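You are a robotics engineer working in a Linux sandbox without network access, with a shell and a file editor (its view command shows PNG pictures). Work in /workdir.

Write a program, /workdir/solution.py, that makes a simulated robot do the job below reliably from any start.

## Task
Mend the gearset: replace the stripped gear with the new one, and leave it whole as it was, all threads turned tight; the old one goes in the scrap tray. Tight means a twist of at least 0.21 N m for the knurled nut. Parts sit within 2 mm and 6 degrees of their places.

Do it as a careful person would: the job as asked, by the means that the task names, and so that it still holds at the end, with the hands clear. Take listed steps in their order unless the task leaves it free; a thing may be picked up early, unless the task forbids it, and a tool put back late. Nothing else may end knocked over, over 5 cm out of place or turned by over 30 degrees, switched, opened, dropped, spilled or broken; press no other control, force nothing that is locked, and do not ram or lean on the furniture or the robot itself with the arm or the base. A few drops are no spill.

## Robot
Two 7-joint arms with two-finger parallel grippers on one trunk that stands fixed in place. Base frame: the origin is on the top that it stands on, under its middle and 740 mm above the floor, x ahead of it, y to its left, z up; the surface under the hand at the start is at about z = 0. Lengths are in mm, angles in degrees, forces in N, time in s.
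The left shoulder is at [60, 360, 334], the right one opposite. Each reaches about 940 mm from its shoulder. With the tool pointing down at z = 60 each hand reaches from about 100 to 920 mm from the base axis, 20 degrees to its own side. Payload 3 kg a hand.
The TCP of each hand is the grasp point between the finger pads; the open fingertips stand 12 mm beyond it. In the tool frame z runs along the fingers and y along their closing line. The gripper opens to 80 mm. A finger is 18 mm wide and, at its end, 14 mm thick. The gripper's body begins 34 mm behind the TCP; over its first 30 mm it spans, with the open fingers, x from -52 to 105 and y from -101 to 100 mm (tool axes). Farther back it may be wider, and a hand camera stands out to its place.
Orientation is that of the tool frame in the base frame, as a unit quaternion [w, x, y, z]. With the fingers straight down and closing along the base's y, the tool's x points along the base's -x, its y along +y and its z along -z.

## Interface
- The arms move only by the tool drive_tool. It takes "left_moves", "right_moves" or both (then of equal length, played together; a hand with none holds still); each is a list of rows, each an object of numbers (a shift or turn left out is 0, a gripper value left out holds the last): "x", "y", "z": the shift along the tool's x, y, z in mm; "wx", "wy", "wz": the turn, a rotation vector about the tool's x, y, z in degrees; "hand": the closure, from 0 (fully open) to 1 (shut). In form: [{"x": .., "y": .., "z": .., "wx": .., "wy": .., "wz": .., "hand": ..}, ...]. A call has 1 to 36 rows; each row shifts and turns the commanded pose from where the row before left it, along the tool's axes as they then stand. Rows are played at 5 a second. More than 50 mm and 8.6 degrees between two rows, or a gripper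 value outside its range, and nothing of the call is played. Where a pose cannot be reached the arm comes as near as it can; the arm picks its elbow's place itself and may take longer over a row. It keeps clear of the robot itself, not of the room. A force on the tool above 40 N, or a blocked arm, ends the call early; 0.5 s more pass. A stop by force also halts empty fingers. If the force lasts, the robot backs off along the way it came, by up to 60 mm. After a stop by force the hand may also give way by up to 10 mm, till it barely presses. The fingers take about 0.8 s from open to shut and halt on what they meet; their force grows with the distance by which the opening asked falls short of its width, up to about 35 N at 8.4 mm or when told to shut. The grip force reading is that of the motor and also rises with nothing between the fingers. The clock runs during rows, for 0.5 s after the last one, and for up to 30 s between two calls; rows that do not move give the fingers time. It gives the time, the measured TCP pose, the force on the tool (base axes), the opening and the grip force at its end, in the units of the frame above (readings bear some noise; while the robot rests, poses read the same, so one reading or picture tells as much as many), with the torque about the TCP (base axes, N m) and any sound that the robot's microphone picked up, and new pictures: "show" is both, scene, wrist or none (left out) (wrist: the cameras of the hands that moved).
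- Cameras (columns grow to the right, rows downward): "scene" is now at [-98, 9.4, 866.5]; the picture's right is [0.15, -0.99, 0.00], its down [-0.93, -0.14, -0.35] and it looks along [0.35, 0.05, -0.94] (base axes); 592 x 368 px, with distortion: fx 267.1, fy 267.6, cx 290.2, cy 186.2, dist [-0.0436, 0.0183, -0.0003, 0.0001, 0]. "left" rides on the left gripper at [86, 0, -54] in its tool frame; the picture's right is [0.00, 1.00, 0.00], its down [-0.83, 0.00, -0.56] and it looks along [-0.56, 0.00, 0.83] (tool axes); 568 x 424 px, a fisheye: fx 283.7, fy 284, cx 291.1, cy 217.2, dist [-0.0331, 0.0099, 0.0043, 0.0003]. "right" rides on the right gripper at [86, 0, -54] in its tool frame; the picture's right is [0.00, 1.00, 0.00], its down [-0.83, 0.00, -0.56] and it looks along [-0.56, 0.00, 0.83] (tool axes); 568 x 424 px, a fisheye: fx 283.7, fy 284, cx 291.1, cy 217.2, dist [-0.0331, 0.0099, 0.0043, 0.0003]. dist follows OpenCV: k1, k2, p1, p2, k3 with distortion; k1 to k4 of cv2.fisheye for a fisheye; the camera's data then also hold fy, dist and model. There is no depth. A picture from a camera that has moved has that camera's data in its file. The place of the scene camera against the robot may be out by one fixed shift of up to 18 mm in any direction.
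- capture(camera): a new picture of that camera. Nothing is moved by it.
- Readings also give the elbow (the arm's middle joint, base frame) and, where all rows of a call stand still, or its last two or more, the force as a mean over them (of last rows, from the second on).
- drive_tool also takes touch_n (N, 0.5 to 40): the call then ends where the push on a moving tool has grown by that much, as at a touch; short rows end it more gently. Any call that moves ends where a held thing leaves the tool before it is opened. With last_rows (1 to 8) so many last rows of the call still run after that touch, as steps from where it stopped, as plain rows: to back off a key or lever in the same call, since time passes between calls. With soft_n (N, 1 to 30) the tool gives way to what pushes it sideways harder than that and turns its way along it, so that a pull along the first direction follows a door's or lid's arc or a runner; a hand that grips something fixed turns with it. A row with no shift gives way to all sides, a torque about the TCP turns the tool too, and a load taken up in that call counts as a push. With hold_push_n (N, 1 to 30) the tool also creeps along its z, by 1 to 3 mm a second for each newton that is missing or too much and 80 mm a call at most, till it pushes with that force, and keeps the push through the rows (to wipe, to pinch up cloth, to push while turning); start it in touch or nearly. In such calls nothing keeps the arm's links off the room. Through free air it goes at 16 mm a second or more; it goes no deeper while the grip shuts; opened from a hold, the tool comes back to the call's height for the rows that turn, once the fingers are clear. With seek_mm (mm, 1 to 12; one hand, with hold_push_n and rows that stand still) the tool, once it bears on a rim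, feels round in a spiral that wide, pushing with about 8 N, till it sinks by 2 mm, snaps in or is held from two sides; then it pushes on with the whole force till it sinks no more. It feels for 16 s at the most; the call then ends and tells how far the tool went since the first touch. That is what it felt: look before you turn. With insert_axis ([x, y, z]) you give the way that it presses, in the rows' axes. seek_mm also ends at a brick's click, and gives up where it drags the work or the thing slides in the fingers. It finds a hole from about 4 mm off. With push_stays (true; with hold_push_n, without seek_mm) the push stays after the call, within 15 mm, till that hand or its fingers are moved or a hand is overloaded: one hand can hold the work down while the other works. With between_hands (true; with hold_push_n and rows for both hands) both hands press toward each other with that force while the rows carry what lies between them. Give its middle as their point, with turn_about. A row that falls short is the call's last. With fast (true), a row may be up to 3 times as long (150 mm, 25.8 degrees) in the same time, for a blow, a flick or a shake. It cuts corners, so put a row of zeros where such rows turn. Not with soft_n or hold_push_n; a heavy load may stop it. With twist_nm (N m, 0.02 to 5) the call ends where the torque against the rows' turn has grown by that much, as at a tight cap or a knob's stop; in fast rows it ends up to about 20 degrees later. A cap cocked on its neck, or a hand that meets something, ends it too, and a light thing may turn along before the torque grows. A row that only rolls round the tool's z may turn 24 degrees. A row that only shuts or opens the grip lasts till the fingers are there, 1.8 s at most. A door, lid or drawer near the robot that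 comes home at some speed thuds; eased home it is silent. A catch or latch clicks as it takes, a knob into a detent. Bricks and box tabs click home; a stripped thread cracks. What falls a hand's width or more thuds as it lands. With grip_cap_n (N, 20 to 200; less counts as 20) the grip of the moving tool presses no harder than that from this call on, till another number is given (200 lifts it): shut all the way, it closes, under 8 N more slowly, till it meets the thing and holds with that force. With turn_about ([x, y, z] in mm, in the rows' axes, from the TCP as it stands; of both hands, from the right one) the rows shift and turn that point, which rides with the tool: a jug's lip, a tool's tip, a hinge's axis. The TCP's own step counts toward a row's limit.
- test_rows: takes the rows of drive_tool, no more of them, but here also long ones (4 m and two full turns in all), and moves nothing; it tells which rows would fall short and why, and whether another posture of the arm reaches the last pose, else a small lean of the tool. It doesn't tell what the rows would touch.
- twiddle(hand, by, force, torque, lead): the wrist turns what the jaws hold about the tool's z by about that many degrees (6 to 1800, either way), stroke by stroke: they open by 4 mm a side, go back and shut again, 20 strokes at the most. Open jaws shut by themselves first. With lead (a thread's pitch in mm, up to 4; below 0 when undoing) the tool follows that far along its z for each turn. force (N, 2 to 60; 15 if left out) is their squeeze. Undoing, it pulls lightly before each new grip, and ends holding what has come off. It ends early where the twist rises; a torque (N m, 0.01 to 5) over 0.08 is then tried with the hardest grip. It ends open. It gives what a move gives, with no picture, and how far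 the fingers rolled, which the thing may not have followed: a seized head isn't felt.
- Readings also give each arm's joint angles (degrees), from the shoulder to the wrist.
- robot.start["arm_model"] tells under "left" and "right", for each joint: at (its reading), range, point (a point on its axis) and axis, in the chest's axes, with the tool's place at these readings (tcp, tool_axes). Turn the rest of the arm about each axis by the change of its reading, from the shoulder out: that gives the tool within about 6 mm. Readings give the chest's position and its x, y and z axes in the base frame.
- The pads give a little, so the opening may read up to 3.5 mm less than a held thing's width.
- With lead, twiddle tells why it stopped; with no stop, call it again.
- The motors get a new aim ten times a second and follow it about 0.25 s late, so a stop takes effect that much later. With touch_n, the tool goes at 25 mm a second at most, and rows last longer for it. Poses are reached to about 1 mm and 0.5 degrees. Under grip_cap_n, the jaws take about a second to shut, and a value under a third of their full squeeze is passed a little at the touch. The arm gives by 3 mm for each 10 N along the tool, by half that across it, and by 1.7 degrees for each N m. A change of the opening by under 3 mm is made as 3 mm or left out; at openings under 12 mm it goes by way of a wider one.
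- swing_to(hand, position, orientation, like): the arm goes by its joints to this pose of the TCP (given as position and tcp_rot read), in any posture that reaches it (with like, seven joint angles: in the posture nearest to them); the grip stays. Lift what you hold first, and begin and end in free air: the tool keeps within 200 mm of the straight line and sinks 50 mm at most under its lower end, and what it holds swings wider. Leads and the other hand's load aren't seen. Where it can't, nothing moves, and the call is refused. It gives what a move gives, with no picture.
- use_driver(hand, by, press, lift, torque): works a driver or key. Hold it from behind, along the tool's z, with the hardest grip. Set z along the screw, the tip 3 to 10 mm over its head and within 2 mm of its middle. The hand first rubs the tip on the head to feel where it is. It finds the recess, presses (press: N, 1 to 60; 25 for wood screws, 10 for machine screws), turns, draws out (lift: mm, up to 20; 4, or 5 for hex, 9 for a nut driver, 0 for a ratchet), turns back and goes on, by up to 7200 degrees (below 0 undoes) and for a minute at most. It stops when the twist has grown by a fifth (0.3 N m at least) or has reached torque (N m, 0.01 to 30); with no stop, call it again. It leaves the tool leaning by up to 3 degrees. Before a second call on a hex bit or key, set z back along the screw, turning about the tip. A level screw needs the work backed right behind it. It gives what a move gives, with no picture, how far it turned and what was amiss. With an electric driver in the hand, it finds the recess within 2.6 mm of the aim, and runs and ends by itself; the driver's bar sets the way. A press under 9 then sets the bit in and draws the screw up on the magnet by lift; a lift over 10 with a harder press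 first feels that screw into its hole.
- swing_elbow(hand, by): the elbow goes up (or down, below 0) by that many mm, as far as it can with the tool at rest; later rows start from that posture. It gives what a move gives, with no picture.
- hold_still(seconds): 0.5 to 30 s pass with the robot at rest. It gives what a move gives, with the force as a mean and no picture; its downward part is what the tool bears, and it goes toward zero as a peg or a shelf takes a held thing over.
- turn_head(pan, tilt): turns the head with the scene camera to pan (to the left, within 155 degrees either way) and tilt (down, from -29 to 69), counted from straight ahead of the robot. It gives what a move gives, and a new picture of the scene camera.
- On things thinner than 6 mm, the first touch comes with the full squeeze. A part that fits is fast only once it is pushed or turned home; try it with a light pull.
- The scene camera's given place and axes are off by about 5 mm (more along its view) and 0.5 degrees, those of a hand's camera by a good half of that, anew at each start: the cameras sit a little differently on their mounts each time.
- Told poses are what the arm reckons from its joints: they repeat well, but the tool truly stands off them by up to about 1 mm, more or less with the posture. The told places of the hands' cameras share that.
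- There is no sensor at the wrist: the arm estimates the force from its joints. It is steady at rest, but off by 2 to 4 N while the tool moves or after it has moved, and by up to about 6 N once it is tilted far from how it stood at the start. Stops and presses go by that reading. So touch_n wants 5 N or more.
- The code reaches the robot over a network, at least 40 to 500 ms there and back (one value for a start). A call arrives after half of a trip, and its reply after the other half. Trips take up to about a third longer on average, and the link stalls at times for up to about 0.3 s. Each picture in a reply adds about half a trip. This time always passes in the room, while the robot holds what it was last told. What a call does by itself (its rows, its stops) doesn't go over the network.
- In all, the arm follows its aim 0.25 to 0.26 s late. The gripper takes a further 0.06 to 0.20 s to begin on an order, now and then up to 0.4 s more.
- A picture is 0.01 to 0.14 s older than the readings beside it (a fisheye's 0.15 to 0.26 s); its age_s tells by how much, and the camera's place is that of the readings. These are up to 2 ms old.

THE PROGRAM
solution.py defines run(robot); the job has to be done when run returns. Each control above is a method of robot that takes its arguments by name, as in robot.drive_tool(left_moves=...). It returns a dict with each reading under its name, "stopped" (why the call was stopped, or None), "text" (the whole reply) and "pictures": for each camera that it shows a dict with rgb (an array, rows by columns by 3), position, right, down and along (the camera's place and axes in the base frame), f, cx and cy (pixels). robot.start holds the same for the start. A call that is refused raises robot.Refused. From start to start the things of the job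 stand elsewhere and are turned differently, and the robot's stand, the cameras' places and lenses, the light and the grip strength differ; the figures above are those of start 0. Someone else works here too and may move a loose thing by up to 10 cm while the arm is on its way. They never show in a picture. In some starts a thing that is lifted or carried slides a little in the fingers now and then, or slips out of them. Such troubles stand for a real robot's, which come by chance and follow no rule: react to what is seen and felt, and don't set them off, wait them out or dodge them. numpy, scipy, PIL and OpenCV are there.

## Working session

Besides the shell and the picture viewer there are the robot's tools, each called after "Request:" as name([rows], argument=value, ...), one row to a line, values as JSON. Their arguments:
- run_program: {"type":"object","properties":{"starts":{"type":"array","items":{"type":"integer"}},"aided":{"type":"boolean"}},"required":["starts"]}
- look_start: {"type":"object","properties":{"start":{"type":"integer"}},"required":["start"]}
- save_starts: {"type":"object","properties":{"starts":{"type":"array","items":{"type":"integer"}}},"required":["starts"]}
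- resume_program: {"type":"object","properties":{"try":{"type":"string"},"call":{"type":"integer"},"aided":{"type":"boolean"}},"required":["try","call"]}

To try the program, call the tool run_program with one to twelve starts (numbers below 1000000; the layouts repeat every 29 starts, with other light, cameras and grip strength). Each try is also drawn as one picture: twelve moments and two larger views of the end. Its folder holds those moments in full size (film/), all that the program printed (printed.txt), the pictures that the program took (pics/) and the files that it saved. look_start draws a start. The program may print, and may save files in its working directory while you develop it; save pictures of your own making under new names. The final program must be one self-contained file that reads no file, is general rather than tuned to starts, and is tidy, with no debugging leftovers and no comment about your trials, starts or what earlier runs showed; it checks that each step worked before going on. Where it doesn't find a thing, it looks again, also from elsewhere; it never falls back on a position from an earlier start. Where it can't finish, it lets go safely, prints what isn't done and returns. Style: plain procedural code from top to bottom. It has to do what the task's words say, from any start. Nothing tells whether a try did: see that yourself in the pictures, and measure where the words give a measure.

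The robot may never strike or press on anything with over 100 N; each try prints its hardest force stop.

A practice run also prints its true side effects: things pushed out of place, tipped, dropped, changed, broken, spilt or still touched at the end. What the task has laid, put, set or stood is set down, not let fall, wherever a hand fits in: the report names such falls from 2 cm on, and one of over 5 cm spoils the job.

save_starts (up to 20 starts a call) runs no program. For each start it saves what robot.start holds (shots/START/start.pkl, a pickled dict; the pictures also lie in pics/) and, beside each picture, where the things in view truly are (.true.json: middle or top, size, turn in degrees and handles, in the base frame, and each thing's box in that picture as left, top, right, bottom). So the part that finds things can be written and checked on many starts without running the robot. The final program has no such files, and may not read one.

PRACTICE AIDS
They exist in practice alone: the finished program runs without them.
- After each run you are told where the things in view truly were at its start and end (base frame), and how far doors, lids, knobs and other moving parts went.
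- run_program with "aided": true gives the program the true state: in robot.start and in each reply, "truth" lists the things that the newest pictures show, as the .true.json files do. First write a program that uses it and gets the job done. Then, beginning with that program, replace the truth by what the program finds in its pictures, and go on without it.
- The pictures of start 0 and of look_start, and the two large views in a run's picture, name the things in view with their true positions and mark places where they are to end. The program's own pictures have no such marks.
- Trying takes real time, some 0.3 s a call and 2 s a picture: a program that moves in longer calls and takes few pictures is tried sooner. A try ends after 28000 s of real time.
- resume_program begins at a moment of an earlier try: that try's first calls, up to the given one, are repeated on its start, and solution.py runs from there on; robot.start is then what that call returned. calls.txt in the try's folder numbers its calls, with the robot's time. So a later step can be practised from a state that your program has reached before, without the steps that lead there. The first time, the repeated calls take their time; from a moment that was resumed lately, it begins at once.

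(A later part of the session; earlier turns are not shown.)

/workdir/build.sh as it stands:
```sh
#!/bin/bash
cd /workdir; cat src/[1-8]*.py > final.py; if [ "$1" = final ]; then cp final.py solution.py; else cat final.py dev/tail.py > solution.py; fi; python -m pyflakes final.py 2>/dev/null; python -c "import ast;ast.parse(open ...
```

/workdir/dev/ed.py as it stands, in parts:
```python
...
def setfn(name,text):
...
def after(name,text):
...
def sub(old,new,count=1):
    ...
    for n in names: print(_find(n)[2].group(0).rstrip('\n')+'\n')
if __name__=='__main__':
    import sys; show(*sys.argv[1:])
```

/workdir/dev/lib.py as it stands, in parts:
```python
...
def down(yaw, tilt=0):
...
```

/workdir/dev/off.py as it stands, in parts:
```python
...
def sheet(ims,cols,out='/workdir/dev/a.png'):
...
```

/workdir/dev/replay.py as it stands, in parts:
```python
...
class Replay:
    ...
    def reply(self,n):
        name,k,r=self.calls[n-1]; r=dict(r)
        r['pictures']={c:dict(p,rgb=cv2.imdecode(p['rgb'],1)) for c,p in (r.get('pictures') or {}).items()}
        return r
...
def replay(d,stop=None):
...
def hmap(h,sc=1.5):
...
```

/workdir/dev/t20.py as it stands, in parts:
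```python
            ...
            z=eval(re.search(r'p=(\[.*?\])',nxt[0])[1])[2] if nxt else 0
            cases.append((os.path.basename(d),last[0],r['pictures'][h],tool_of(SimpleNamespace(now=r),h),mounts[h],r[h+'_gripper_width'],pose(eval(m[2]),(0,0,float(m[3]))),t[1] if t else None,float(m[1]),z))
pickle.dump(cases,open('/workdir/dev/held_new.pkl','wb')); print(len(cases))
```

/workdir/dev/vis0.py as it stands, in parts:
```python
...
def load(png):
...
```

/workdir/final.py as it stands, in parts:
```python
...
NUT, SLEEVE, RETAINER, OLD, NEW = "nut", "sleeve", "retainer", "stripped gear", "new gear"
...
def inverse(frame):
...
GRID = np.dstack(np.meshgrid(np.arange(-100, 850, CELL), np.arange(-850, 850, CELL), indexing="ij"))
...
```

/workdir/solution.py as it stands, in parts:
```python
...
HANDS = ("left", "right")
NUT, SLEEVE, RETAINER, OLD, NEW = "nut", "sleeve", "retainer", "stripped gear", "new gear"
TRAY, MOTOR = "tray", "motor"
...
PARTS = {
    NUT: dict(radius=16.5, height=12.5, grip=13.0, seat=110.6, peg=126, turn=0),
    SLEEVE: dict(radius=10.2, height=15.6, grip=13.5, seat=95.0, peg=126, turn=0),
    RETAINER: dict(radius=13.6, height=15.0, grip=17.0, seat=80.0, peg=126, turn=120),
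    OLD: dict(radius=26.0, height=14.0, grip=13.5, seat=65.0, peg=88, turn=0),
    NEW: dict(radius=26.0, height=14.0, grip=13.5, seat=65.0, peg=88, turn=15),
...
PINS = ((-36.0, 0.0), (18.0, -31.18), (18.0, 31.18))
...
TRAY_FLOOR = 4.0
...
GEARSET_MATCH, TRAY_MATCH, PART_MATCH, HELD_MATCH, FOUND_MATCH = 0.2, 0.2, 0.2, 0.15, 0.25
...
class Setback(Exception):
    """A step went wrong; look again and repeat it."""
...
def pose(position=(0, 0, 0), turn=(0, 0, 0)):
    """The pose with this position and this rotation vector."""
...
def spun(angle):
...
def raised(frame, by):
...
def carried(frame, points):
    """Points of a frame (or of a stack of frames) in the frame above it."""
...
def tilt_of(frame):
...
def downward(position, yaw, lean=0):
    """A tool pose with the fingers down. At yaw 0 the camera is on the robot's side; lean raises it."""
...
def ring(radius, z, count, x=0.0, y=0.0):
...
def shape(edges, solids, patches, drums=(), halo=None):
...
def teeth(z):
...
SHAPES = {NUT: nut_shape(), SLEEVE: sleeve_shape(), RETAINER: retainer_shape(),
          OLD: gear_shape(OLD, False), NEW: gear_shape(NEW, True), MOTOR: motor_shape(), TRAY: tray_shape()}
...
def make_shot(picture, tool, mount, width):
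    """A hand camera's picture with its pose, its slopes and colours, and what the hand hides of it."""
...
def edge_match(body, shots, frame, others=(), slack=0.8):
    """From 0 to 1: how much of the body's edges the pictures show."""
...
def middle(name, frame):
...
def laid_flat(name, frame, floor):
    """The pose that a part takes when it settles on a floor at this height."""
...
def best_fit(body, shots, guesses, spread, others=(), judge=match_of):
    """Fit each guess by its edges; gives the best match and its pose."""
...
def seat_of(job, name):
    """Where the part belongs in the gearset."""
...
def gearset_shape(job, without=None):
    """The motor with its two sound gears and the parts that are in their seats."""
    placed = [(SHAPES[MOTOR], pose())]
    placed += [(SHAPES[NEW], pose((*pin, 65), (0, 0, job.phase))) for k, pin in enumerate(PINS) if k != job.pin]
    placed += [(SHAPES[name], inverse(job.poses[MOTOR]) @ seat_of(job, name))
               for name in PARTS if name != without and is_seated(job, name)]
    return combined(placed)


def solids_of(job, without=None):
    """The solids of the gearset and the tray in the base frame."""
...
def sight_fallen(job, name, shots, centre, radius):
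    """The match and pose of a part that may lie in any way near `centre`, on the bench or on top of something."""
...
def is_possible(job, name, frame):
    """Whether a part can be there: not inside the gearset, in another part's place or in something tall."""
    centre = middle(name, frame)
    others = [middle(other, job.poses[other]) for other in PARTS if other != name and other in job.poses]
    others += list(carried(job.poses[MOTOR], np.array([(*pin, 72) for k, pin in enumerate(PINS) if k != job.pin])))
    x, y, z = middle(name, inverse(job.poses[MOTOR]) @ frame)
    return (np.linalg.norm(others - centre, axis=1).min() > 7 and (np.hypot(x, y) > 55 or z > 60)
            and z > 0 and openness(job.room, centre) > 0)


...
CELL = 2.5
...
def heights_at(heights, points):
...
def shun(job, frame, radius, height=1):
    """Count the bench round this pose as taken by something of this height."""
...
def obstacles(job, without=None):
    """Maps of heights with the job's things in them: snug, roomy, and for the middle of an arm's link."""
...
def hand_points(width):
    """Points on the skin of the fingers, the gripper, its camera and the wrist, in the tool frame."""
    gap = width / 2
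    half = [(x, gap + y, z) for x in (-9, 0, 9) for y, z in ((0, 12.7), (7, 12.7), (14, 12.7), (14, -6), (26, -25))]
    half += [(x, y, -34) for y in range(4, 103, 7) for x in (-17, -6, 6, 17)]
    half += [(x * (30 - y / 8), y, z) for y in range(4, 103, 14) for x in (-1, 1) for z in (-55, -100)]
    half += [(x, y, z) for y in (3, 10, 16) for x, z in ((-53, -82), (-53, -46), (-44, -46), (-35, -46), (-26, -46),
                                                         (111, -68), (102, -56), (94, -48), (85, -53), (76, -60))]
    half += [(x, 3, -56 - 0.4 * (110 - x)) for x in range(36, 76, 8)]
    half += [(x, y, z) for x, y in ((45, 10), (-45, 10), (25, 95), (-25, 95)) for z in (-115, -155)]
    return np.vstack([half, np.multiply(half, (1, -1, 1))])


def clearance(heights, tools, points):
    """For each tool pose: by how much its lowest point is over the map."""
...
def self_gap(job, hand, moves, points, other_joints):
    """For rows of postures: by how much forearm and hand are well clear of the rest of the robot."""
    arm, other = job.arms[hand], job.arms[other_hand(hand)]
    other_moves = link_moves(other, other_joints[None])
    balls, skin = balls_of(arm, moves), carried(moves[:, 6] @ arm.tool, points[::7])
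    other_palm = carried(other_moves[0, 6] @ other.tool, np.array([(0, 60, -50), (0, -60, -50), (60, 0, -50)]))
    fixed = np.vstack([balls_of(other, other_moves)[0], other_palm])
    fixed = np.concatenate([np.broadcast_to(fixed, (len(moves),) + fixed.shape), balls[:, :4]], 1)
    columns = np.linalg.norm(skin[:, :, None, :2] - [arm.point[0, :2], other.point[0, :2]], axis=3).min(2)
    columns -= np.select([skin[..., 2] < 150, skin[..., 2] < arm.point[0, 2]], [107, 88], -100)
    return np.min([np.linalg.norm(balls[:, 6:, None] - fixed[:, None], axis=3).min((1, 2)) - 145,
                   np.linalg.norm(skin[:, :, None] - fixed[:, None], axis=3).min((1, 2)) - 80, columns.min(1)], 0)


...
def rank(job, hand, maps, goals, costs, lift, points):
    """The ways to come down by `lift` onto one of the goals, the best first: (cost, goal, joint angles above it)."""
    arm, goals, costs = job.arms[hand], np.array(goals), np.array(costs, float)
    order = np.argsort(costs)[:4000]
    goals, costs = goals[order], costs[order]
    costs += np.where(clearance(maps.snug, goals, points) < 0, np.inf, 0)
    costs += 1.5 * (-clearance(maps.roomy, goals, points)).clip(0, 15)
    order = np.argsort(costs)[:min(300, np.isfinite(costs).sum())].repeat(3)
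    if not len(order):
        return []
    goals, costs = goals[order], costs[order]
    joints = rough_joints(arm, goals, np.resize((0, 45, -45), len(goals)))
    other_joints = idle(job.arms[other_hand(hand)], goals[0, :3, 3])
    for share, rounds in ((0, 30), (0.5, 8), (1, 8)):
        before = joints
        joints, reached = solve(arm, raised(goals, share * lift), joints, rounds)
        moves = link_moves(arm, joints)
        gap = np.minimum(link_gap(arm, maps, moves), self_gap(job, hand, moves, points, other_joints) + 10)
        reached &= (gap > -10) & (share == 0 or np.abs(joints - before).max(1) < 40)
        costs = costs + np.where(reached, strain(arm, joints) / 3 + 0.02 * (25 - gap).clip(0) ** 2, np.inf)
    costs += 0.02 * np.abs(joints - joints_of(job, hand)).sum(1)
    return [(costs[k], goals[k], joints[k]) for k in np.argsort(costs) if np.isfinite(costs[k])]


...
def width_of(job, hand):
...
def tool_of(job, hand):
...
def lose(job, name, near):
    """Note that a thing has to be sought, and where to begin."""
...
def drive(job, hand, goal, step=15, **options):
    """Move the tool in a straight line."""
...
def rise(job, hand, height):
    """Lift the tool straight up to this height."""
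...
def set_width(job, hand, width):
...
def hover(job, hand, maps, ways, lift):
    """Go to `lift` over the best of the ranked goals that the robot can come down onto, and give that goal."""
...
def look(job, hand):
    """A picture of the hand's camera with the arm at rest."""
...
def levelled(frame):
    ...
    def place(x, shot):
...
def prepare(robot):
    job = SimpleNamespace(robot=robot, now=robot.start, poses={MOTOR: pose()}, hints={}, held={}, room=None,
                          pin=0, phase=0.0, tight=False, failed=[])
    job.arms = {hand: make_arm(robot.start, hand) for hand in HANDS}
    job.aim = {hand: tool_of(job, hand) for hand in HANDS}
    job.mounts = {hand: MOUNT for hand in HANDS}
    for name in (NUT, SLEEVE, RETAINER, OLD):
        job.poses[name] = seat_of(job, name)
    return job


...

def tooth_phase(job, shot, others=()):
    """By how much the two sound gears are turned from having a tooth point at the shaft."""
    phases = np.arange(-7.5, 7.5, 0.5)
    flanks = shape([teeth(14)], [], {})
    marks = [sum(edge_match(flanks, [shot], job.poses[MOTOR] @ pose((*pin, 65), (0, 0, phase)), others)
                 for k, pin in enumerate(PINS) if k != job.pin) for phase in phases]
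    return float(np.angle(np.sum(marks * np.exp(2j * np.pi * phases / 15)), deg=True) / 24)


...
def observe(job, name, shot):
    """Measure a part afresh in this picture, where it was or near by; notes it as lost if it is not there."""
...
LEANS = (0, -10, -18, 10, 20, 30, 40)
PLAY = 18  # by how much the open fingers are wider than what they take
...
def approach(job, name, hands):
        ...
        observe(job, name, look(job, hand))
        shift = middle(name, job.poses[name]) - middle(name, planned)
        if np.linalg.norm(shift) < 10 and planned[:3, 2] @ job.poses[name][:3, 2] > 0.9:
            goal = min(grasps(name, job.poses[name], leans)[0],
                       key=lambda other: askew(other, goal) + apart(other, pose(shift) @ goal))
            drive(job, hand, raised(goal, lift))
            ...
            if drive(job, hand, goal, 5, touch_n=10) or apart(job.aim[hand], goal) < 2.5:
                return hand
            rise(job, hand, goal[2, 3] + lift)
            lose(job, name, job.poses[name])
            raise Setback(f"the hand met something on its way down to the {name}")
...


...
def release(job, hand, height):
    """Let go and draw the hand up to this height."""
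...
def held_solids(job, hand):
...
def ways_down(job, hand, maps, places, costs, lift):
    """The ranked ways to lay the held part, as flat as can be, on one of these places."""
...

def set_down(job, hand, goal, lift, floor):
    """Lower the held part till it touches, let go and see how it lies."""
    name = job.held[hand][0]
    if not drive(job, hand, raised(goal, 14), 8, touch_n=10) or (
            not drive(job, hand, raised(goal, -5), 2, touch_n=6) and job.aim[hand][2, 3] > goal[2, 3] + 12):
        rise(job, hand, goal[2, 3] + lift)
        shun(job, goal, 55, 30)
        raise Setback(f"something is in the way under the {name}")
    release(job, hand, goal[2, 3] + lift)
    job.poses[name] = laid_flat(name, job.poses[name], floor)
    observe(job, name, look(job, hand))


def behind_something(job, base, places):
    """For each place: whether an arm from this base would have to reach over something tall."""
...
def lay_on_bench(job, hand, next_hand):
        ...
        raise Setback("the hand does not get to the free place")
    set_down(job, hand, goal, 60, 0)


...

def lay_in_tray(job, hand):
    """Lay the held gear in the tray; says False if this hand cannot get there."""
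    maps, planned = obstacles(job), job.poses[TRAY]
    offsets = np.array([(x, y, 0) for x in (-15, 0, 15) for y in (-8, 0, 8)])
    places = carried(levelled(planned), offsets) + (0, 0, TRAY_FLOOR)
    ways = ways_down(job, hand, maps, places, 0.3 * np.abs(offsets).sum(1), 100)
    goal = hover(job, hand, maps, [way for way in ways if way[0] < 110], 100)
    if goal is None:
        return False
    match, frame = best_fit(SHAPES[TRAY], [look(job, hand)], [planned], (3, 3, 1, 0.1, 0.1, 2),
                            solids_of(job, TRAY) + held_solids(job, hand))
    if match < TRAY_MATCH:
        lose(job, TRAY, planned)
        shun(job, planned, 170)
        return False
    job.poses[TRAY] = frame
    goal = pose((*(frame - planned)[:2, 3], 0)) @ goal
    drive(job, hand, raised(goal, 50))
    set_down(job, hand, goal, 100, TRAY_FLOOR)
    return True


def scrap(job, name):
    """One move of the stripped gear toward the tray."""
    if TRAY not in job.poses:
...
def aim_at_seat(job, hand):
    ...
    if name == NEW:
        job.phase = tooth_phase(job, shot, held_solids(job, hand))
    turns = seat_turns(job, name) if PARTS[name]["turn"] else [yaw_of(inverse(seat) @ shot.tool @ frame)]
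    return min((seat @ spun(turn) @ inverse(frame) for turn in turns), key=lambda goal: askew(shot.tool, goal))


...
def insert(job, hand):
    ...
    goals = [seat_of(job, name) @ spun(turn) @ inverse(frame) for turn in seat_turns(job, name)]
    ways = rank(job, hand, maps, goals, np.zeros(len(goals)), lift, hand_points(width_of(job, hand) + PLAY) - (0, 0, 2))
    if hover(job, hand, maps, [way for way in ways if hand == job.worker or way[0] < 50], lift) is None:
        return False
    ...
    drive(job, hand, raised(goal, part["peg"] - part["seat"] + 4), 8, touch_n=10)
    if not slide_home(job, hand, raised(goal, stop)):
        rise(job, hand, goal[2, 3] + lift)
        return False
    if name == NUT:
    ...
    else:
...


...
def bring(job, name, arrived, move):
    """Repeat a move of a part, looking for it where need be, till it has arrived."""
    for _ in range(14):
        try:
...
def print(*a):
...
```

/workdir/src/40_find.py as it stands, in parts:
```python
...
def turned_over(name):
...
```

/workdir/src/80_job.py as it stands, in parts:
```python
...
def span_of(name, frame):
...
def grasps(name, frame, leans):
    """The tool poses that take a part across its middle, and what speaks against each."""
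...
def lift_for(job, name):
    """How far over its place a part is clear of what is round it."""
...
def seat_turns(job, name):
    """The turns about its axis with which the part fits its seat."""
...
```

```bash
cd /workdir && python - <<'E'
exec(open('dev/ed.py').read().split("if __name__")[0])
sub("[107, 88], -100)","[119, 100], -100)")
sub('''    half += [(x, y, z) for y in (3, 10, 16) for x, z in ((-53, -82), (-53, -46), (-44, -46), (-35, -46), (-26, -46),
                                                         (111, -68), (102, -56), (94, -48), (85, -53), (76, -60))]
''','''    half += [(x, y, -44.5) for y in (3, 10, 16) for x in (-53, -44, -35, -26)]
    half += [(x, y, z) for y in (3, 10, 16)
             for x, z in ((-53, -82), (111, -68), (102, -56), (94, -48), (85, -53), (76, -60))]
''')
sub('''    arm, goals, costs = job.arms[hand], np.array(goals), np.array(costs, float)
''','''    arm, goals, costs = job.arms[hand], np.array(goals), np.array(costs, float)
    for barred in job.barred[hand]:
        near = np.linalg.norm((goals - barred)[:, :3, 3], axis=1) < 12
        costs += 100 * (near & (goals[:, :3, 0] @ barred[:3, 0] > 0.93))
''')
sub("pin=0, phase=0.0, tight=False, failed=[])","pin=0, phase=0.0, tight=False, failed=[], barred={hand: [] for hand in HANDS})")
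after('rise','''
def back_off(job, hand, goal, lift):
    """Rise from a way down that has failed, and prefer other ways from now on."""
    job.barred[hand].append(goal)
    rise(job, hand, goal[2, 3] + lift)
''')
sub('''                return hand
            rise(job, hand, goal[2, 3] + lift)
''','''                return hand
            back_off(job, hand, goal, lift)
''')
setfn('set_down','''
def set_down(job, hand, goal, lift, floor):
    """Lower the held part till it touches, let go and see how it lies; says False if it did not get down."""
    name = job.held[hand][0]
    if drive(job, hand, raised(goal, 14), 8, touch_n=10):
        drive(job, hand, raised(goal, -5), 2, touch_n=6)
    if job.aim[hand][2, 3] > goal[2, 3] + 12:
        back_off(job, hand, goal, lift)
        return False
    release(job, hand, goal[2, 3] + lift)
    job.poses[name] = laid_flat(name, job.poses[name], floor)
    observe(job, name, look(job, hand))
    return True
''')
sub('''    set_down(job, hand, goal, 60, 0)
''','''    if not set_down(job, hand, goal, 60, 0):
        shun(job, goal, 55, 30)
        raise Setback("something is in the way at the free place")
''')
setfn('lay_in_tray','''
def lay_in_tray(job, hand):
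    """Lay the held gear in the tray; says False if this hand cannot get there."""
    offsets = np.array([(x, y, 0) for x in (-15, 0, 15) for y in (-8, 0, 8)])
    for _ in range(3):
        maps, planned = obstacles(job), job.poses[TRAY]
        places = carried(levelled(planned), offsets) + (0, 0, TRAY_FLOOR)
        ways = ways_down(job, hand, maps, places, 0.3 * np.abs(offsets).sum(1), 100)
        goal = hover(job, hand, maps, [way for way in ways if way[0] < 110], 100)
        if goal is None:
            break
        match, frame = best_fit(SHAPES[TRAY], [look(job, hand)], [planned], (3, 3, 1, 0.1, 0.1, 2),
                                solids_of(job, TRAY) + held_solids(job, hand))
        if match < TRAY_MATCH:
            lose(job, TRAY, planned)
            shun(job, planned, 170)
            break
        job.poses[TRAY] = frame
        goal = pose((*(frame - planned)[:2, 3], 0)) @ goal
        drive(job, hand, raised(goal, 50))
        if set_down(job, hand, goal, 100, TRAY_FLOOR):
            return True
    return False
''')
sub("for _ in range(14):","for _ in range(20):")
sub('''    ways = rank(job, hand, maps, goals, np.zeros(len(goals)), lift, hand_points(width_of(job, hand) + PLAY) - (0, 0, 2))
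''','''    points = np.minimum(hand_points(width_of(job, hand) + PLAY), (np.inf, np.inf, 10.7))  # the tips may come close
    ways = rank(job, hand, maps, goals, np.zeros(len(goals)), lift, points)
''')
sub('''raised(goal, stop)):
        rise(job, hand, goal[2, 3] + lift)
''','''raised(goal, stop)):
        back_off(job, hand, goal, lift)
''')
sub('''    else:
        release(job, hand, goal[2, 3] + lift)
        job.poses[name] = seat_of(job, name)
''','''    else:
        rise(job, hand, goal[2, 3] + 1)
        release(job, hand, goal[2, 3] + lift)
        job.poses[name] = seat_of(job, name)
''')
setfn('tooth_phase','''
def tooth_phase(shot, frames, others=()):
    """By how much the gears at these poses have to be turned for their teeth to lie as in the picture."""
    phases = np.arange(-7.5, 7.5, 0.5)
    flanks = shape([teeth(14)], [], {})
    marks = [sum(edge_match(flanks, [shot], frame @ spun(phase), others) for frame in frames) for phase in phases]
    return float(np.angle(np.sum(marks * np.exp(2j * np.pi * phases / 15)), deg=True) / 24)
''')
sub('''        job.phase = tooth_phase(job, shot, held_solids(job, hand))
''','''        job.phase = tooth_phase(shot, job.poses[MOTOR] @ sound_seats(job), held_solids(job, hand))
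        frame = frame @ spun(tooth_phase(shot, [shot.tool @ frame]))
''')
after('seat_of','''
def sound_seats(job):
    """Where the two sound gears sit, in the frame of the gearset."""
    return np.array([pose((*pin, PARTS[NEW]["seat"])) for number, pin in enumerate(PINS) if number != job.pin])
''')
sub("[(SHAPES[NEW], pose((*pin, 65), (0, 0, job.phase))) for k, pin in enumerate(PINS) if k != job.pin]","[(SHAPES[NEW], seat @ spun(job.phase)) for seat in sound_seats(job)]")
sub("    others += list(carried(job.poses[MOTOR], np.array([(*pin, 72) for k, pin in enumerate(PINS) if k != job.pin])))","    others += [middle(NEW, job.poses[MOTOR] @ seat) for seat in sound_seats(job)]")
setfn('drag','''
def free_pulls(maps, skin):
    """The level shifts by which a part with these points gets clear and pushes nothing; to the most open place first."""
    room = sum((CELL * ndimage.distance_transform_edt(maps.snug < height)).clip(0, enough)
               for height, enough in ((10, 60), (40, 110)))
    pulls = np.vstack([ring(length, 0, 24)[:, :3] for length in (20, 45, 70)])
    swept = skin + np.linspace(0, pulls, 8)[:, :, None]
    contacts = (heights_at(maps.snug, swept) > skin[:, 2] + 3).sum(2)
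    pulls = pulls[(np.diff(contacts, axis=0) <= 0).all(0) & (contacts[-1] == 0)]
    return pulls[np.argsort(-heights_at(room, skin.mean(0) + pulls))]


def drag(job, name):
    """Press the shut fingertips on a part that no hand can grip, and draw it to a more open place."""
    maps, points, frame = obstacles(job, name), hand_points(0), job.poses[name]
    skin = carried(frame, SHAPES[name].edges[:, :3])
    top = np.array([*middle(name, frame)[:2], skin[:, 2].max()])
    goals = np.array([downward(top + (0, 0, 11), yaw, lean) for yaw in range(0, 360, 15) for lean in LEANS])
    for pull in free_pulls(maps, skin):
        clear = np.min([clearance(maps.snug, pose(step) @ goals, points) for step in np.linspace(0, pull, 8)], 0) > 0
        for hand in HANDS if clear.any() else ():
            set_width(job, hand, 0)
            ways = rank(job, hand, maps, goals[clear], np.zeros(clear.sum()), 60, points)
            goal = hover(job, hand, obstacles(job), ways, 60)
            if goal is not None:
                if drive(job, hand, raised(goal, 14), 8, touch_n=10):
                    drive(job, hand, raised(goal, -10), 2, touch_n=6)
                    drive(job, hand, pose(pull) @ job.aim[hand], 4, touch_n=20)
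                rise(job, hand, goal[2, 3] + 60)
                job.poses[name] = pose(pull) @ frame
                return
''')
E
./build.sh; cat > dev/t22.py <<'E'
# reach of the worker at the gear seat, the shaft and the tray, for each recorded layout
exec(open('/workdir/dev/replay.py').read())
import re,os
src=lambda d:open(f'/workdir/runs/{d}/solution.py').read().split('# ======== development only')[0]
for d in sys.argv[1:]:
    old={}; exec(src(d),old); R=Replay(d); job=old['prepare'](R)
    try: old['explore'](job)
    except End as e: print(d,e); continue
    job.barred={h:[] for h in HANDS}; pickle.dump({k:v for k,v in vars(job).items() if k!='robot'},open(f'/workdir/dev/jobs/{d}.pkl','wb'))
E
mkdir -p dev/jobs; ls dev/jobs | head -3; (python dev/t22.py $(cd runs; ls -d 022_*) & python dev/t22.py $(cd runs; ls -d 021_*; ls -d 019_start{12,25,26,27,28}); wait); ls dev/jobs | wc -l
```

```text
1918 final.py
29
```

```bash
cd /workdir && cat > dev/t23.py <<'E'
exec(open('/workdir/dev/replay.py').read())
import os
for f in sorted(glob.glob('/workdir/dev/jobs/*.pkl'),key=lambda f:int(f.split('start')[1][:-4])%29):
    job=SimpleNamespace(**pickle.load(open(f,'rb'))); h=job.worker; out=[]
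    c=lambda w:f'{w[0][0]:4.0f}/{len(w):<3}' if w else '   -    '
    for name in (NUT,SLEEVE,RETAINER,OLD):
        g,cs=grasps(name,job.poses[name],()); out.append(c(rank(job,h,obstacles(job,name),g,cs,lift_for(job,name),hand_points(span_of(name,job.poses[name])+PLAY))))
        del job.poses[name]
    fr=inverse(downward((0,0,13.5),0))
    for ph in (0,7):
        goals=[seat_of(job,NEW)@spun(t+ph)@inverse(fr) for t in seat_turns(job,NEW)]
        out.append(c(rank(job,h,obstacles(job),goals,np.zeros(len(goals)),77,np.minimum(hand_points(69),(np.inf,np.inf,10.7)))))
    out.append('| tray')
    offsets=np.array([(x,y,0) for x in (-15,0,15) for y in (-8,0,8)])
    for hh in HANDS:
        job.held={hh:(OLD,fr)}; job.now[hh+'_gripper_width']=51
        out.append(c(ways_down(job,hh,obstacles(job),carried(levelled(job.poses[TRAY]),offsets)+(0,0,4),0.3*np.abs(offsets).sum(1),100)) if TRAY in job.poses else '?')
    job.held={}; out.append('| new')
    for hh in HANDS:
        if NEW in job.poses:
            g,cs=grasps(NEW,job.poses[NEW],LEANS); out.append(c(rank(job,hh,obstacles(job,NEW),g,cs,60,hand_points(70))))
    print(f"{int(f.split('start')[1][:-4])%29:2}",h[0],job.poses[MOTOR][:2,3].round(),*out,flush=True)
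E
python dev/t23.py
```

```text
 0 r [244.  60.]    1/128    1/128    3/79     1/18     1/9      1/12  | tray   86/63     3/579 | new    4/266   98/52 
 1 l [195. -40.]    0/128    0/126    2/78     2/12     2/6      2/8   | tray  114/12     7/420 | new   13/146  124/26 
 2 l [245. -90.]    0/128    0/128    2/79    14/18    14/9     14/9   | tray   35/536    5/563 | new   71/44   109/48 
 3 l [245. -40.]    0/128    0/128    2/79     2/18     2/9     14/9   | tray   72/115    5/598 | new    2/575   77/533
 4 r [195.  60.]    0/126    1/126    2/76    15/12    15/6     14/6   | tray  127/17     3/286 | new    5/421   84/173
 5 l [245. -40.]    0/128    0/128    2/79     2/18     2/9      1/12  | tray   66/131    5/647 | new    2/583   77/493
 6 l [245. -40.]    0/128    0/128    3/79     1/18     1/9     14/12  | tray   50/258    5/729 | new    9/174  123/30 
 7 l [245. -40.]    0/128    0/128    2/79     2/18     2/9     14/12  | tray   52/259    4/722 | new    2/153   21/177
 8 l [244. -40.]    0/128    0/128    2/79     2/18     2/9      1/12  | tray   92/35     6/472 | new    2/459   97/66 
 9 l [244. -40.]    0/128    0/128    3/79     1/18     1/9      1/12  | tray   38/448    5/590 | new    2/555   83/417
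10 l [244. -40.]    0/128    0/128    3/79     1/18     1/9      1/12  | tray  105/19    10/478 | new    -        -    
11 l [245. -40.]    0/128    0/128    2/79     2/18     2/9      1/12  | tray   88/39     6/589 | new   28/109   28/105
12 l [ 245. -140.]    0/132    0/130    2/81     2/18     2/9     14/9   | tray   25/628    6/672 | new   67/16     -    
13 r [195.  11.]    1/128    1/126    3/77     4/18     4/9      5/12  | tray  143/8      4/244 | new   88/24   143/27 
14 r [245.  10.]    0/128    0/127    2/78     2/18     2/9     15/9   | tray   84/77     7/313 | new   10/64    39/96 
15 r [245.  60.]    0/128    1/128    3/79     2/18     2/9      2/12  | tray   97/88     4/463 | new   12/112  106/34 
16 l [245. -40.]    1/128    1/128    3/79     1/18     1/9     14/9   | tray   85/65     5/557 | new   71/48    95/50 
17 r [195.  10.]    1/128    1/126    3/77     5/18     5/9      4/12  | tray    -       33/56  | new   64/160   94/48 
18 r [245.  10.]    0/126    0/125    2/77     1/18     1/9      1/12  | tray  123/9      7/452 | new    4/645   81/395
19 l [245. -41.]    0/128    0/128    2/79     2/18     2/9     15/9   | tray   51/258    5/631 | new   24/81    29/79 
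20 r [246.  10.]    0/128    1/127    2/78    15/18    15/9     15/12  | tray  129/20    27/268 | new    4/598   73/491
21 l [ 196. -140.]    0/126    0/126    2/78    15/12    15/6     14/6   | tray   31/525    6/548 | new   69/38     -    
22 l [246. -40.]    0/128    1/128    2/79     2/18     2/9     14/9   | tray   57/232    5/736 | new    7/298  102/78 
23 l [245. -90.]    0/128    0/128    2/79     2/18     2/9     14/9   | tray    8/704    4/837 | new    6/119   13/136
24 l [245. -40.]    0/128    1/128    3/79     1/18     1/9      1/12  | tray   79/76     5/550 | new    2/386   92/76 
25 l [245. -40.]    0/128    0/128    2/79     2/18     2/9     14/9   | tray  111/11     6/589 | new    2/523   88/94 
26 l [ 245. -140.]    0/132    0/130    2/81     2/18     2/9      2/12  | tray   14/670    5/855 | new    3/204   83/134
27 l [245. -40.]    0/128    0/128    3/79     1/18     1/9     14/9   | tray   62/199    5/437 | new    2/353   88/203
28 l [245. -40.]    0/128    0/128    2/79     2/18     2/9     14/12  | tray   79/101    5/415 | new    1/533   93/127
```

```bash
cd /workdir && cat > dev/t24.py <<'E'
exec(open('/workdir/dev/replay.py').read())
job=SimpleNamespace(**pickle.load(open('/workdir/dev/jobs/022_start108.pkl','rb')))
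job.poses[NUT]=pose((260,30,0)); job.poses[SLEEVE]=pose((280,-30,0)); job.poses[OLD]=pose((150,30,4)); job.poses[NEW]=seat_of(job,NEW)
old={}; exec(open('/workdir/runs/022_start108/solution.py').read().split('# ======== development only')[0],old)
R=Replay('022_start108'); shots=[]
for n in (182,186):
    r=R.reply(n); shots.append(make_shot(r['pictures']['left'],tool_of(SimpleNamespace(now=r),'left'),job.mounts['left'],80))
job.poses.pop(RETAINER); m,fr=sight_fallen(job,RETAINER,shots,np.array([196,-58,0.]),130); print(m,fr[:3,3],tilt_of(fr)); job.poses[RETAINER]=fr
maps=obstacles(job,RETAINER); skin=carried(fr,SHAPES[RETAINER].edges[:,:3]); P=free_pulls(maps,skin); print(P[:,:2].round())
for p in P[:3]:
    job.poses[RETAINER]=laid_flat(RETAINER,pose(p)@fr,0); g,cs=grasps(RETAINER,job.poses[RETAINER],LEANS)
    print([ [round(w[0]) for w in rank(job,h,maps,g,cs,60,hand_points(76))[:1]] for h in HANDS])
E
python dev/t24.py; cat dev/bd.sh; ls dev/*.py | tr '\n' ' '
```

```text
0.38611693866422847 [201.48  -3.84  19.45] 149.101619269713
[[45. -6.]]
[[], []]
#!/bin/bash
cd /workdir; ./build.sh; (echo "_SALT, _DROPS = $1, $2"; cat dev/drops.py) >> solution.py
sed -i 's/_bi.print(" | ".join(_SHORT)\[-700:\]/_bi.print("|".join(s.replace("Setback: ","").replace("the ","").replace(" from fingers","") for s in _SHORT if "slipped" not in s)[-330:]/' solution.py
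dev/crop.py dev/drops.py dev/e1.py dev/e2.py dev/e20.py dev/e3.py dev/e4.py dev/e5.py dev/e6.py dev/e7.py dev/e8.py dev/e9.py dev/ed.py dev/fl.py dev/lay.py dev/lib.py dev/m1.py dev/m2.py dev/moved.py dev/off.py dev/pr.py dev/rd.py dev/replay.py dev/sheet.py dev/slides.py dev/summ.py dev/t1.py dev/t10.py dev/t11.py dev/t12.py dev/t13.py dev/t14.py dev/t15.py dev/t16.py dev/t2.py dev/t20.py dev/t21.py dev/t22.py dev/t23.py dev/t24.py dev/t3.py dev/t4.py dev/t5.py dev/t6.py dev/t7.py dev/t8.py dev/t9.py dev/tail.py dev/trk.py dev/tx.py dev/vis0.py 
```

```bash
cd /workdir && cat > dev/t25.py <<'E'
# how often a part that lies at a random place near the carrying way cannot be gripped
exec(open('/workdir/dev/replay.py').read())
import re,collections
rng=np.random.default_rng(0); S=collections.defaultdict(list); stuck=[]
def n_free(job,name,maps,frame,play):
    g,cs=grasps(name,frame,LEANS)
    return int((clearance(maps.snug,np.array(g),hand_points(span_of(name,frame)+play))>=0).sum()) if g else 0
for f in sorted(glob.glob('/workdir/dev/jobs/022*.pkl'))+sorted(glob.glob('/workdir/dev/jobs/019*.pkl')):
    job=SimpleNamespace(**pickle.load(open(f,'rb'))); d=f.split('/')[-1][:-4]
    laid=[eval(m) for m in re.findall(r'rank \w+ (?:14400|\d{4,5})->\d+ cost \S+ at (\[.*?\])',open(f'/workdir/runs/{d}/log.txt').read())]
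    if len(laid)<3 or TRAY not in job.poses: continue
    for nm,p in zip((NUT,SLEEVE,RETAINER),laid): job.poses[nm]=pose((*p[:2],0))
    for nm,p,flip in ((NUT,laid[0],0),(SLEEVE,laid[1],0),(RETAINER,laid[2],0),(RETAINER,laid[2],1),(NEW,job.poses[NEW][:3,3],0)):
        maps=obstacles(job,nm); k=0
        while k<8:
            t=rng.random(); c=t*np.array(p[:2])+(1-t)*job.poses[MOTOR][:2,3]+rng.normal(0,40,2)
            fr=pose((*c,0),(0,0,rng.random()*360))@(turned_over(nm) if flip else np.eye(4))
            skin=carried(fr,SHAPES[nm].edges[:,:3])
            if (heights_at(maps.snug,skin)>skin[:,2]+6).any(): continue
            k+=1; a,b=n_free(job,nm,maps,fr,18),n_free(job,nm,maps,fr,7); e=b
            if not b:
                P=free_pulls(maps,skin); e=n_free(job,nm,maps,pose(P[0])@fr,7) if len(P) else 0
                best=max([n_free(job,nm,maps,pose(q)@fr,7) for q in P[:24]],default=0)
                stuck.append((d,nm,flip,c.round(),len(P),e,best))
            S[nm,flip].append((a>0,b>0,e>0))
for k,v in S.items(): print(k,len(v),np.mean(v,0))
for s in stuck:
    if not s[5]: print(s)
E
timeout 560 python dev/t25.py
```

```text
('nut', 0) 136 [0.87 0.85 0.99]
('sleeve', 0) 136 [0.69 0.66 0.97]
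('retainer', 0) 136 [0.99 1.   1.  ]
('retainer', 1) 136 [0.93 0.93 0.99]
('new gear', 0) 136 [0.96 0.96 1.  ]
('022_start103', 'nut', 0, array([355.,   0.]), 29, 0, 14)
('022_start104', 'nut', 0, array([290.,  -3.]), 24, 0, 4)
('022_start108', 'sleeve', 0, array([ 271., -180.]), 8, 0, 0)
('022_start108', 'retainer', 1, array([280.,  -2.]), 4, 0, 0)
('022_start109', 'retainer', 1, array([354., -38.]), 15, 0, 2)
('022_start111', 'sleeve', 0, array([ 300., -148.]), 6, 0, 0)
('019_start25', 'sleeve', 0, array([318.,  23.]), 18, 0, 0)
('019_start25', 'sleeve', 0, array([322.,  -1.]), 21, 0, 0)
```

```bash
cd /workdir && cat > dev/t26.py <<'E'
exec(open('/workdir/dev/replay.py').read())
def n_free(name,maps,frame):
    g,cs=grasps(name,frame,LEANS)
    return int((clearance(maps.snug,np.array(g),hand_points(span_of(name,frame)+PLAY))>=0).sum()) if g else 0
ims=[]
for d in sys.argv[2:]:
    job=SimpleNamespace(**pickle.load(open(f'/workdir/dev/jobs/{d}.pkl','rb'))); nm={'s':SLEEVE,'n':NUT}[sys.argv[1]]
    for k in (NUT,SLEEVE): job.poses.pop(k)
    maps=obstacles(job); im=hmap(maps.snug,3); g0=np.array(grasps(nm,pose(),LEANS)[0]); pts=hand_points(span_of(nm,pose())+PLAY)
    skin0=SHAPES[nm].edges[:,:3]; top0=np.array([0,0,skin0[:,2].max()]); G=np.array([downward(top0+(0,0,11),yaw,lean) for yaw in range(0,360,15) for lean in LEANS])
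    for x in range(100,520,14):
        for y in range(-280,300,14):
            fr=pose((x,y,0)); skin=carried(fr,skin0)
            if (heights_at(maps.snug,skin)>skin[:,2]+6).any(): continue
            if (clearance(maps.snug,fr@g0,pts)>=0).any(): col=(255,255,255)
            elif (clearance(maps.snug,fr@G,hand_points(0))>0).any(): col=(0,255,255)
            else: col=(0,0,255)
            i,j=((np.array([x,y])-GRID[0,0])/CELL); cv2.circle(im,(int((GRID.shape[1]-j)*3),int((GRID.shape[0]-i)*3)),4,col,-1)
    ims.append(im[330:960,630:1380])
sheet(ims,2)
E
python dev/t26.py s 022_start108 019_start25 022_start103 022_start111
```

```text
(no output)
```

View /workdir/dev/a.png

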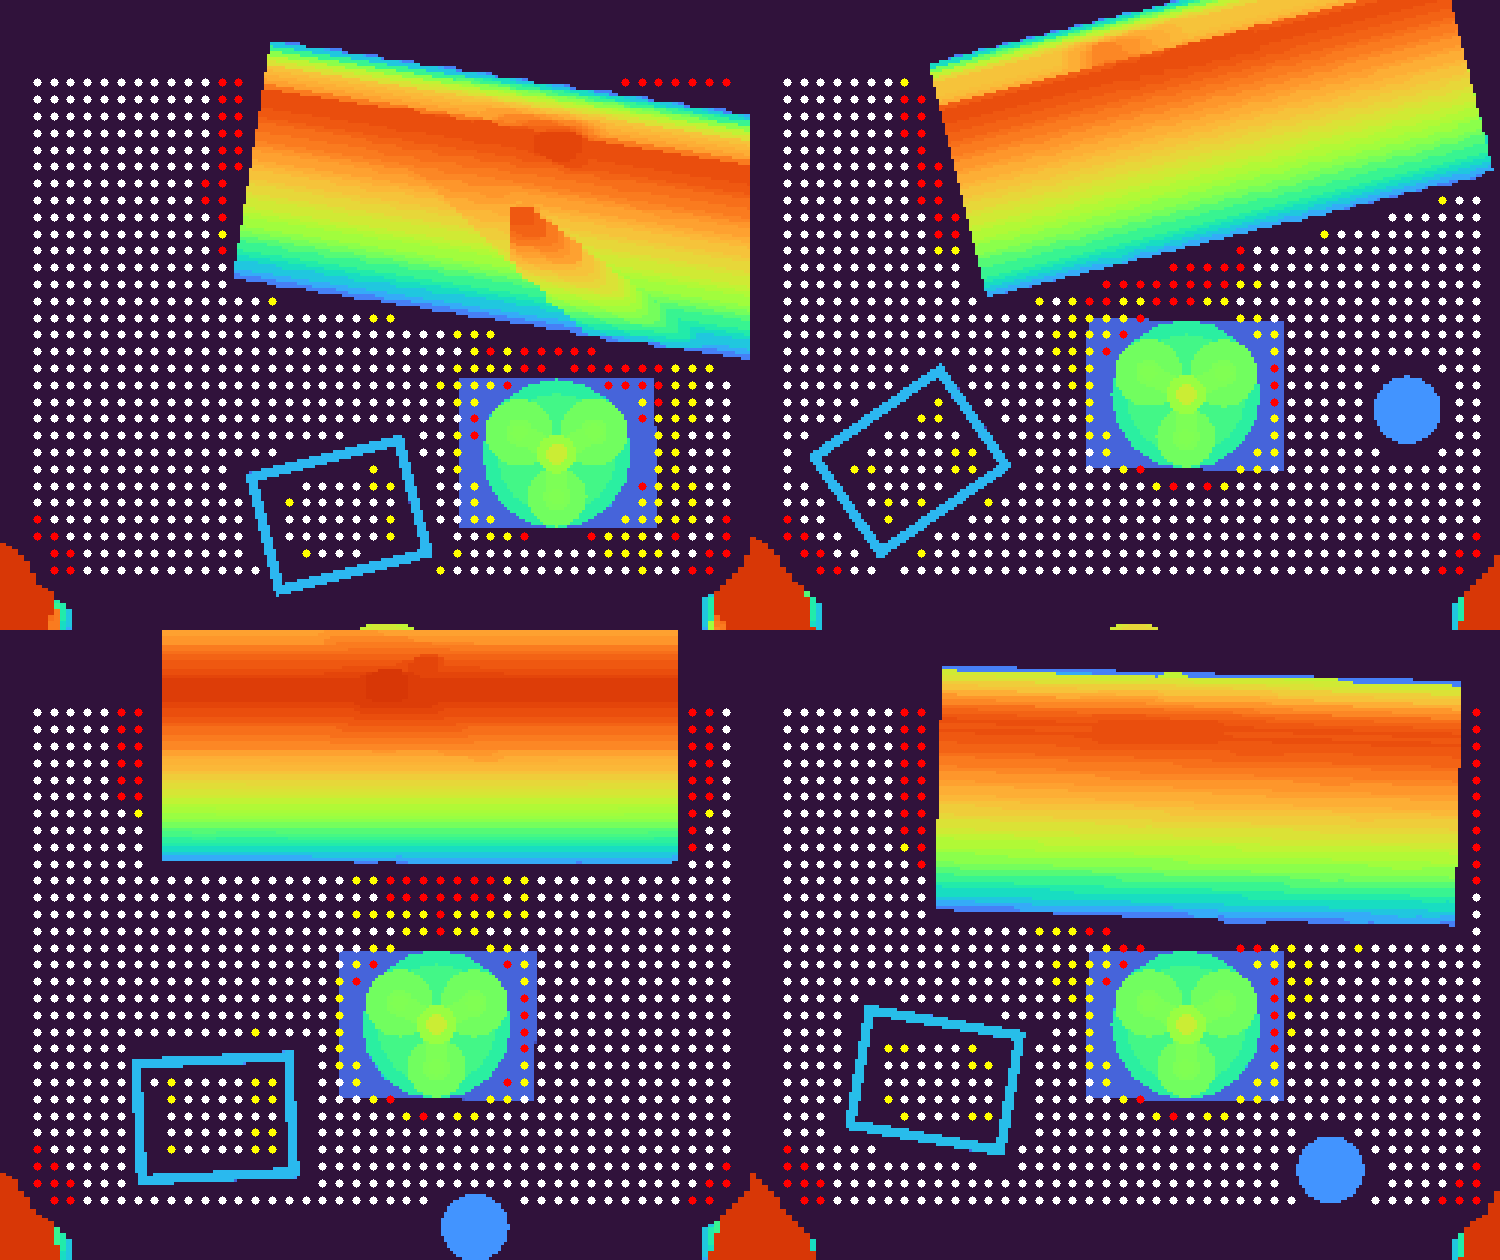

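```bash
cd /workdir && cat dev/drops.py; ./build.sh; awk 'length>120' final.py
```

```text
# ======== development only: drop what is carried, to practise the recovery
_swing = swing; _D = {"n": 0}
def swing(job, hand, joints, goal):
    if "rng" not in _D:
        _D["rng"] = np.random.default_rng(int(job.robot.start["pictures"]["left"]["rgb"].astype(np.int64).sum()) + _SALT)
        _D["at"] = set(_D["rng"].choice(10, _DROPS, replace=False).tolist())
    if hand in job.held and job.held[hand][1][2, 2] < 0:
        _D["n"] += 1
        if _D["n"] - 1 in _D["at"]:
            f = _D["rng"].uniform(0.0, 0.9); j0 = joints_of(job, hand); arm = job.arms[hand]
            mid = j0 + f * (joints - j0); _swing(job, hand, mid, tool_at(arm, mid))
            far = max(1.0, apart(job.aim[hand], goal)); nxt = tool_at(arm, mid + (joints - mid) * min(1, 90 / far))
            rows = rows_between(job.aim[hand], nxt, 30); rows[0]["hand"] = float(1 - (width_of(job, hand) + 8) / 80)
            _log("## DROP", job.held[hand][0], _r(job.aim[hand][:3, 3], 0)); _SHORT.append("DROP " + job.held[hand][0])
            job.robot.drive_tool(**{hand + "_moves": rows + [{"x": 0}] * 2})
            note(job, job.robot.drive_tool(**{hand + "_moves": [{"hand": 1.0}]}))
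    return _swing(job, hand, joints, goal)
1918 final.py
    """The level shifts by which a part with these points gets clear and pushes nothing; to the most open place first."""
```

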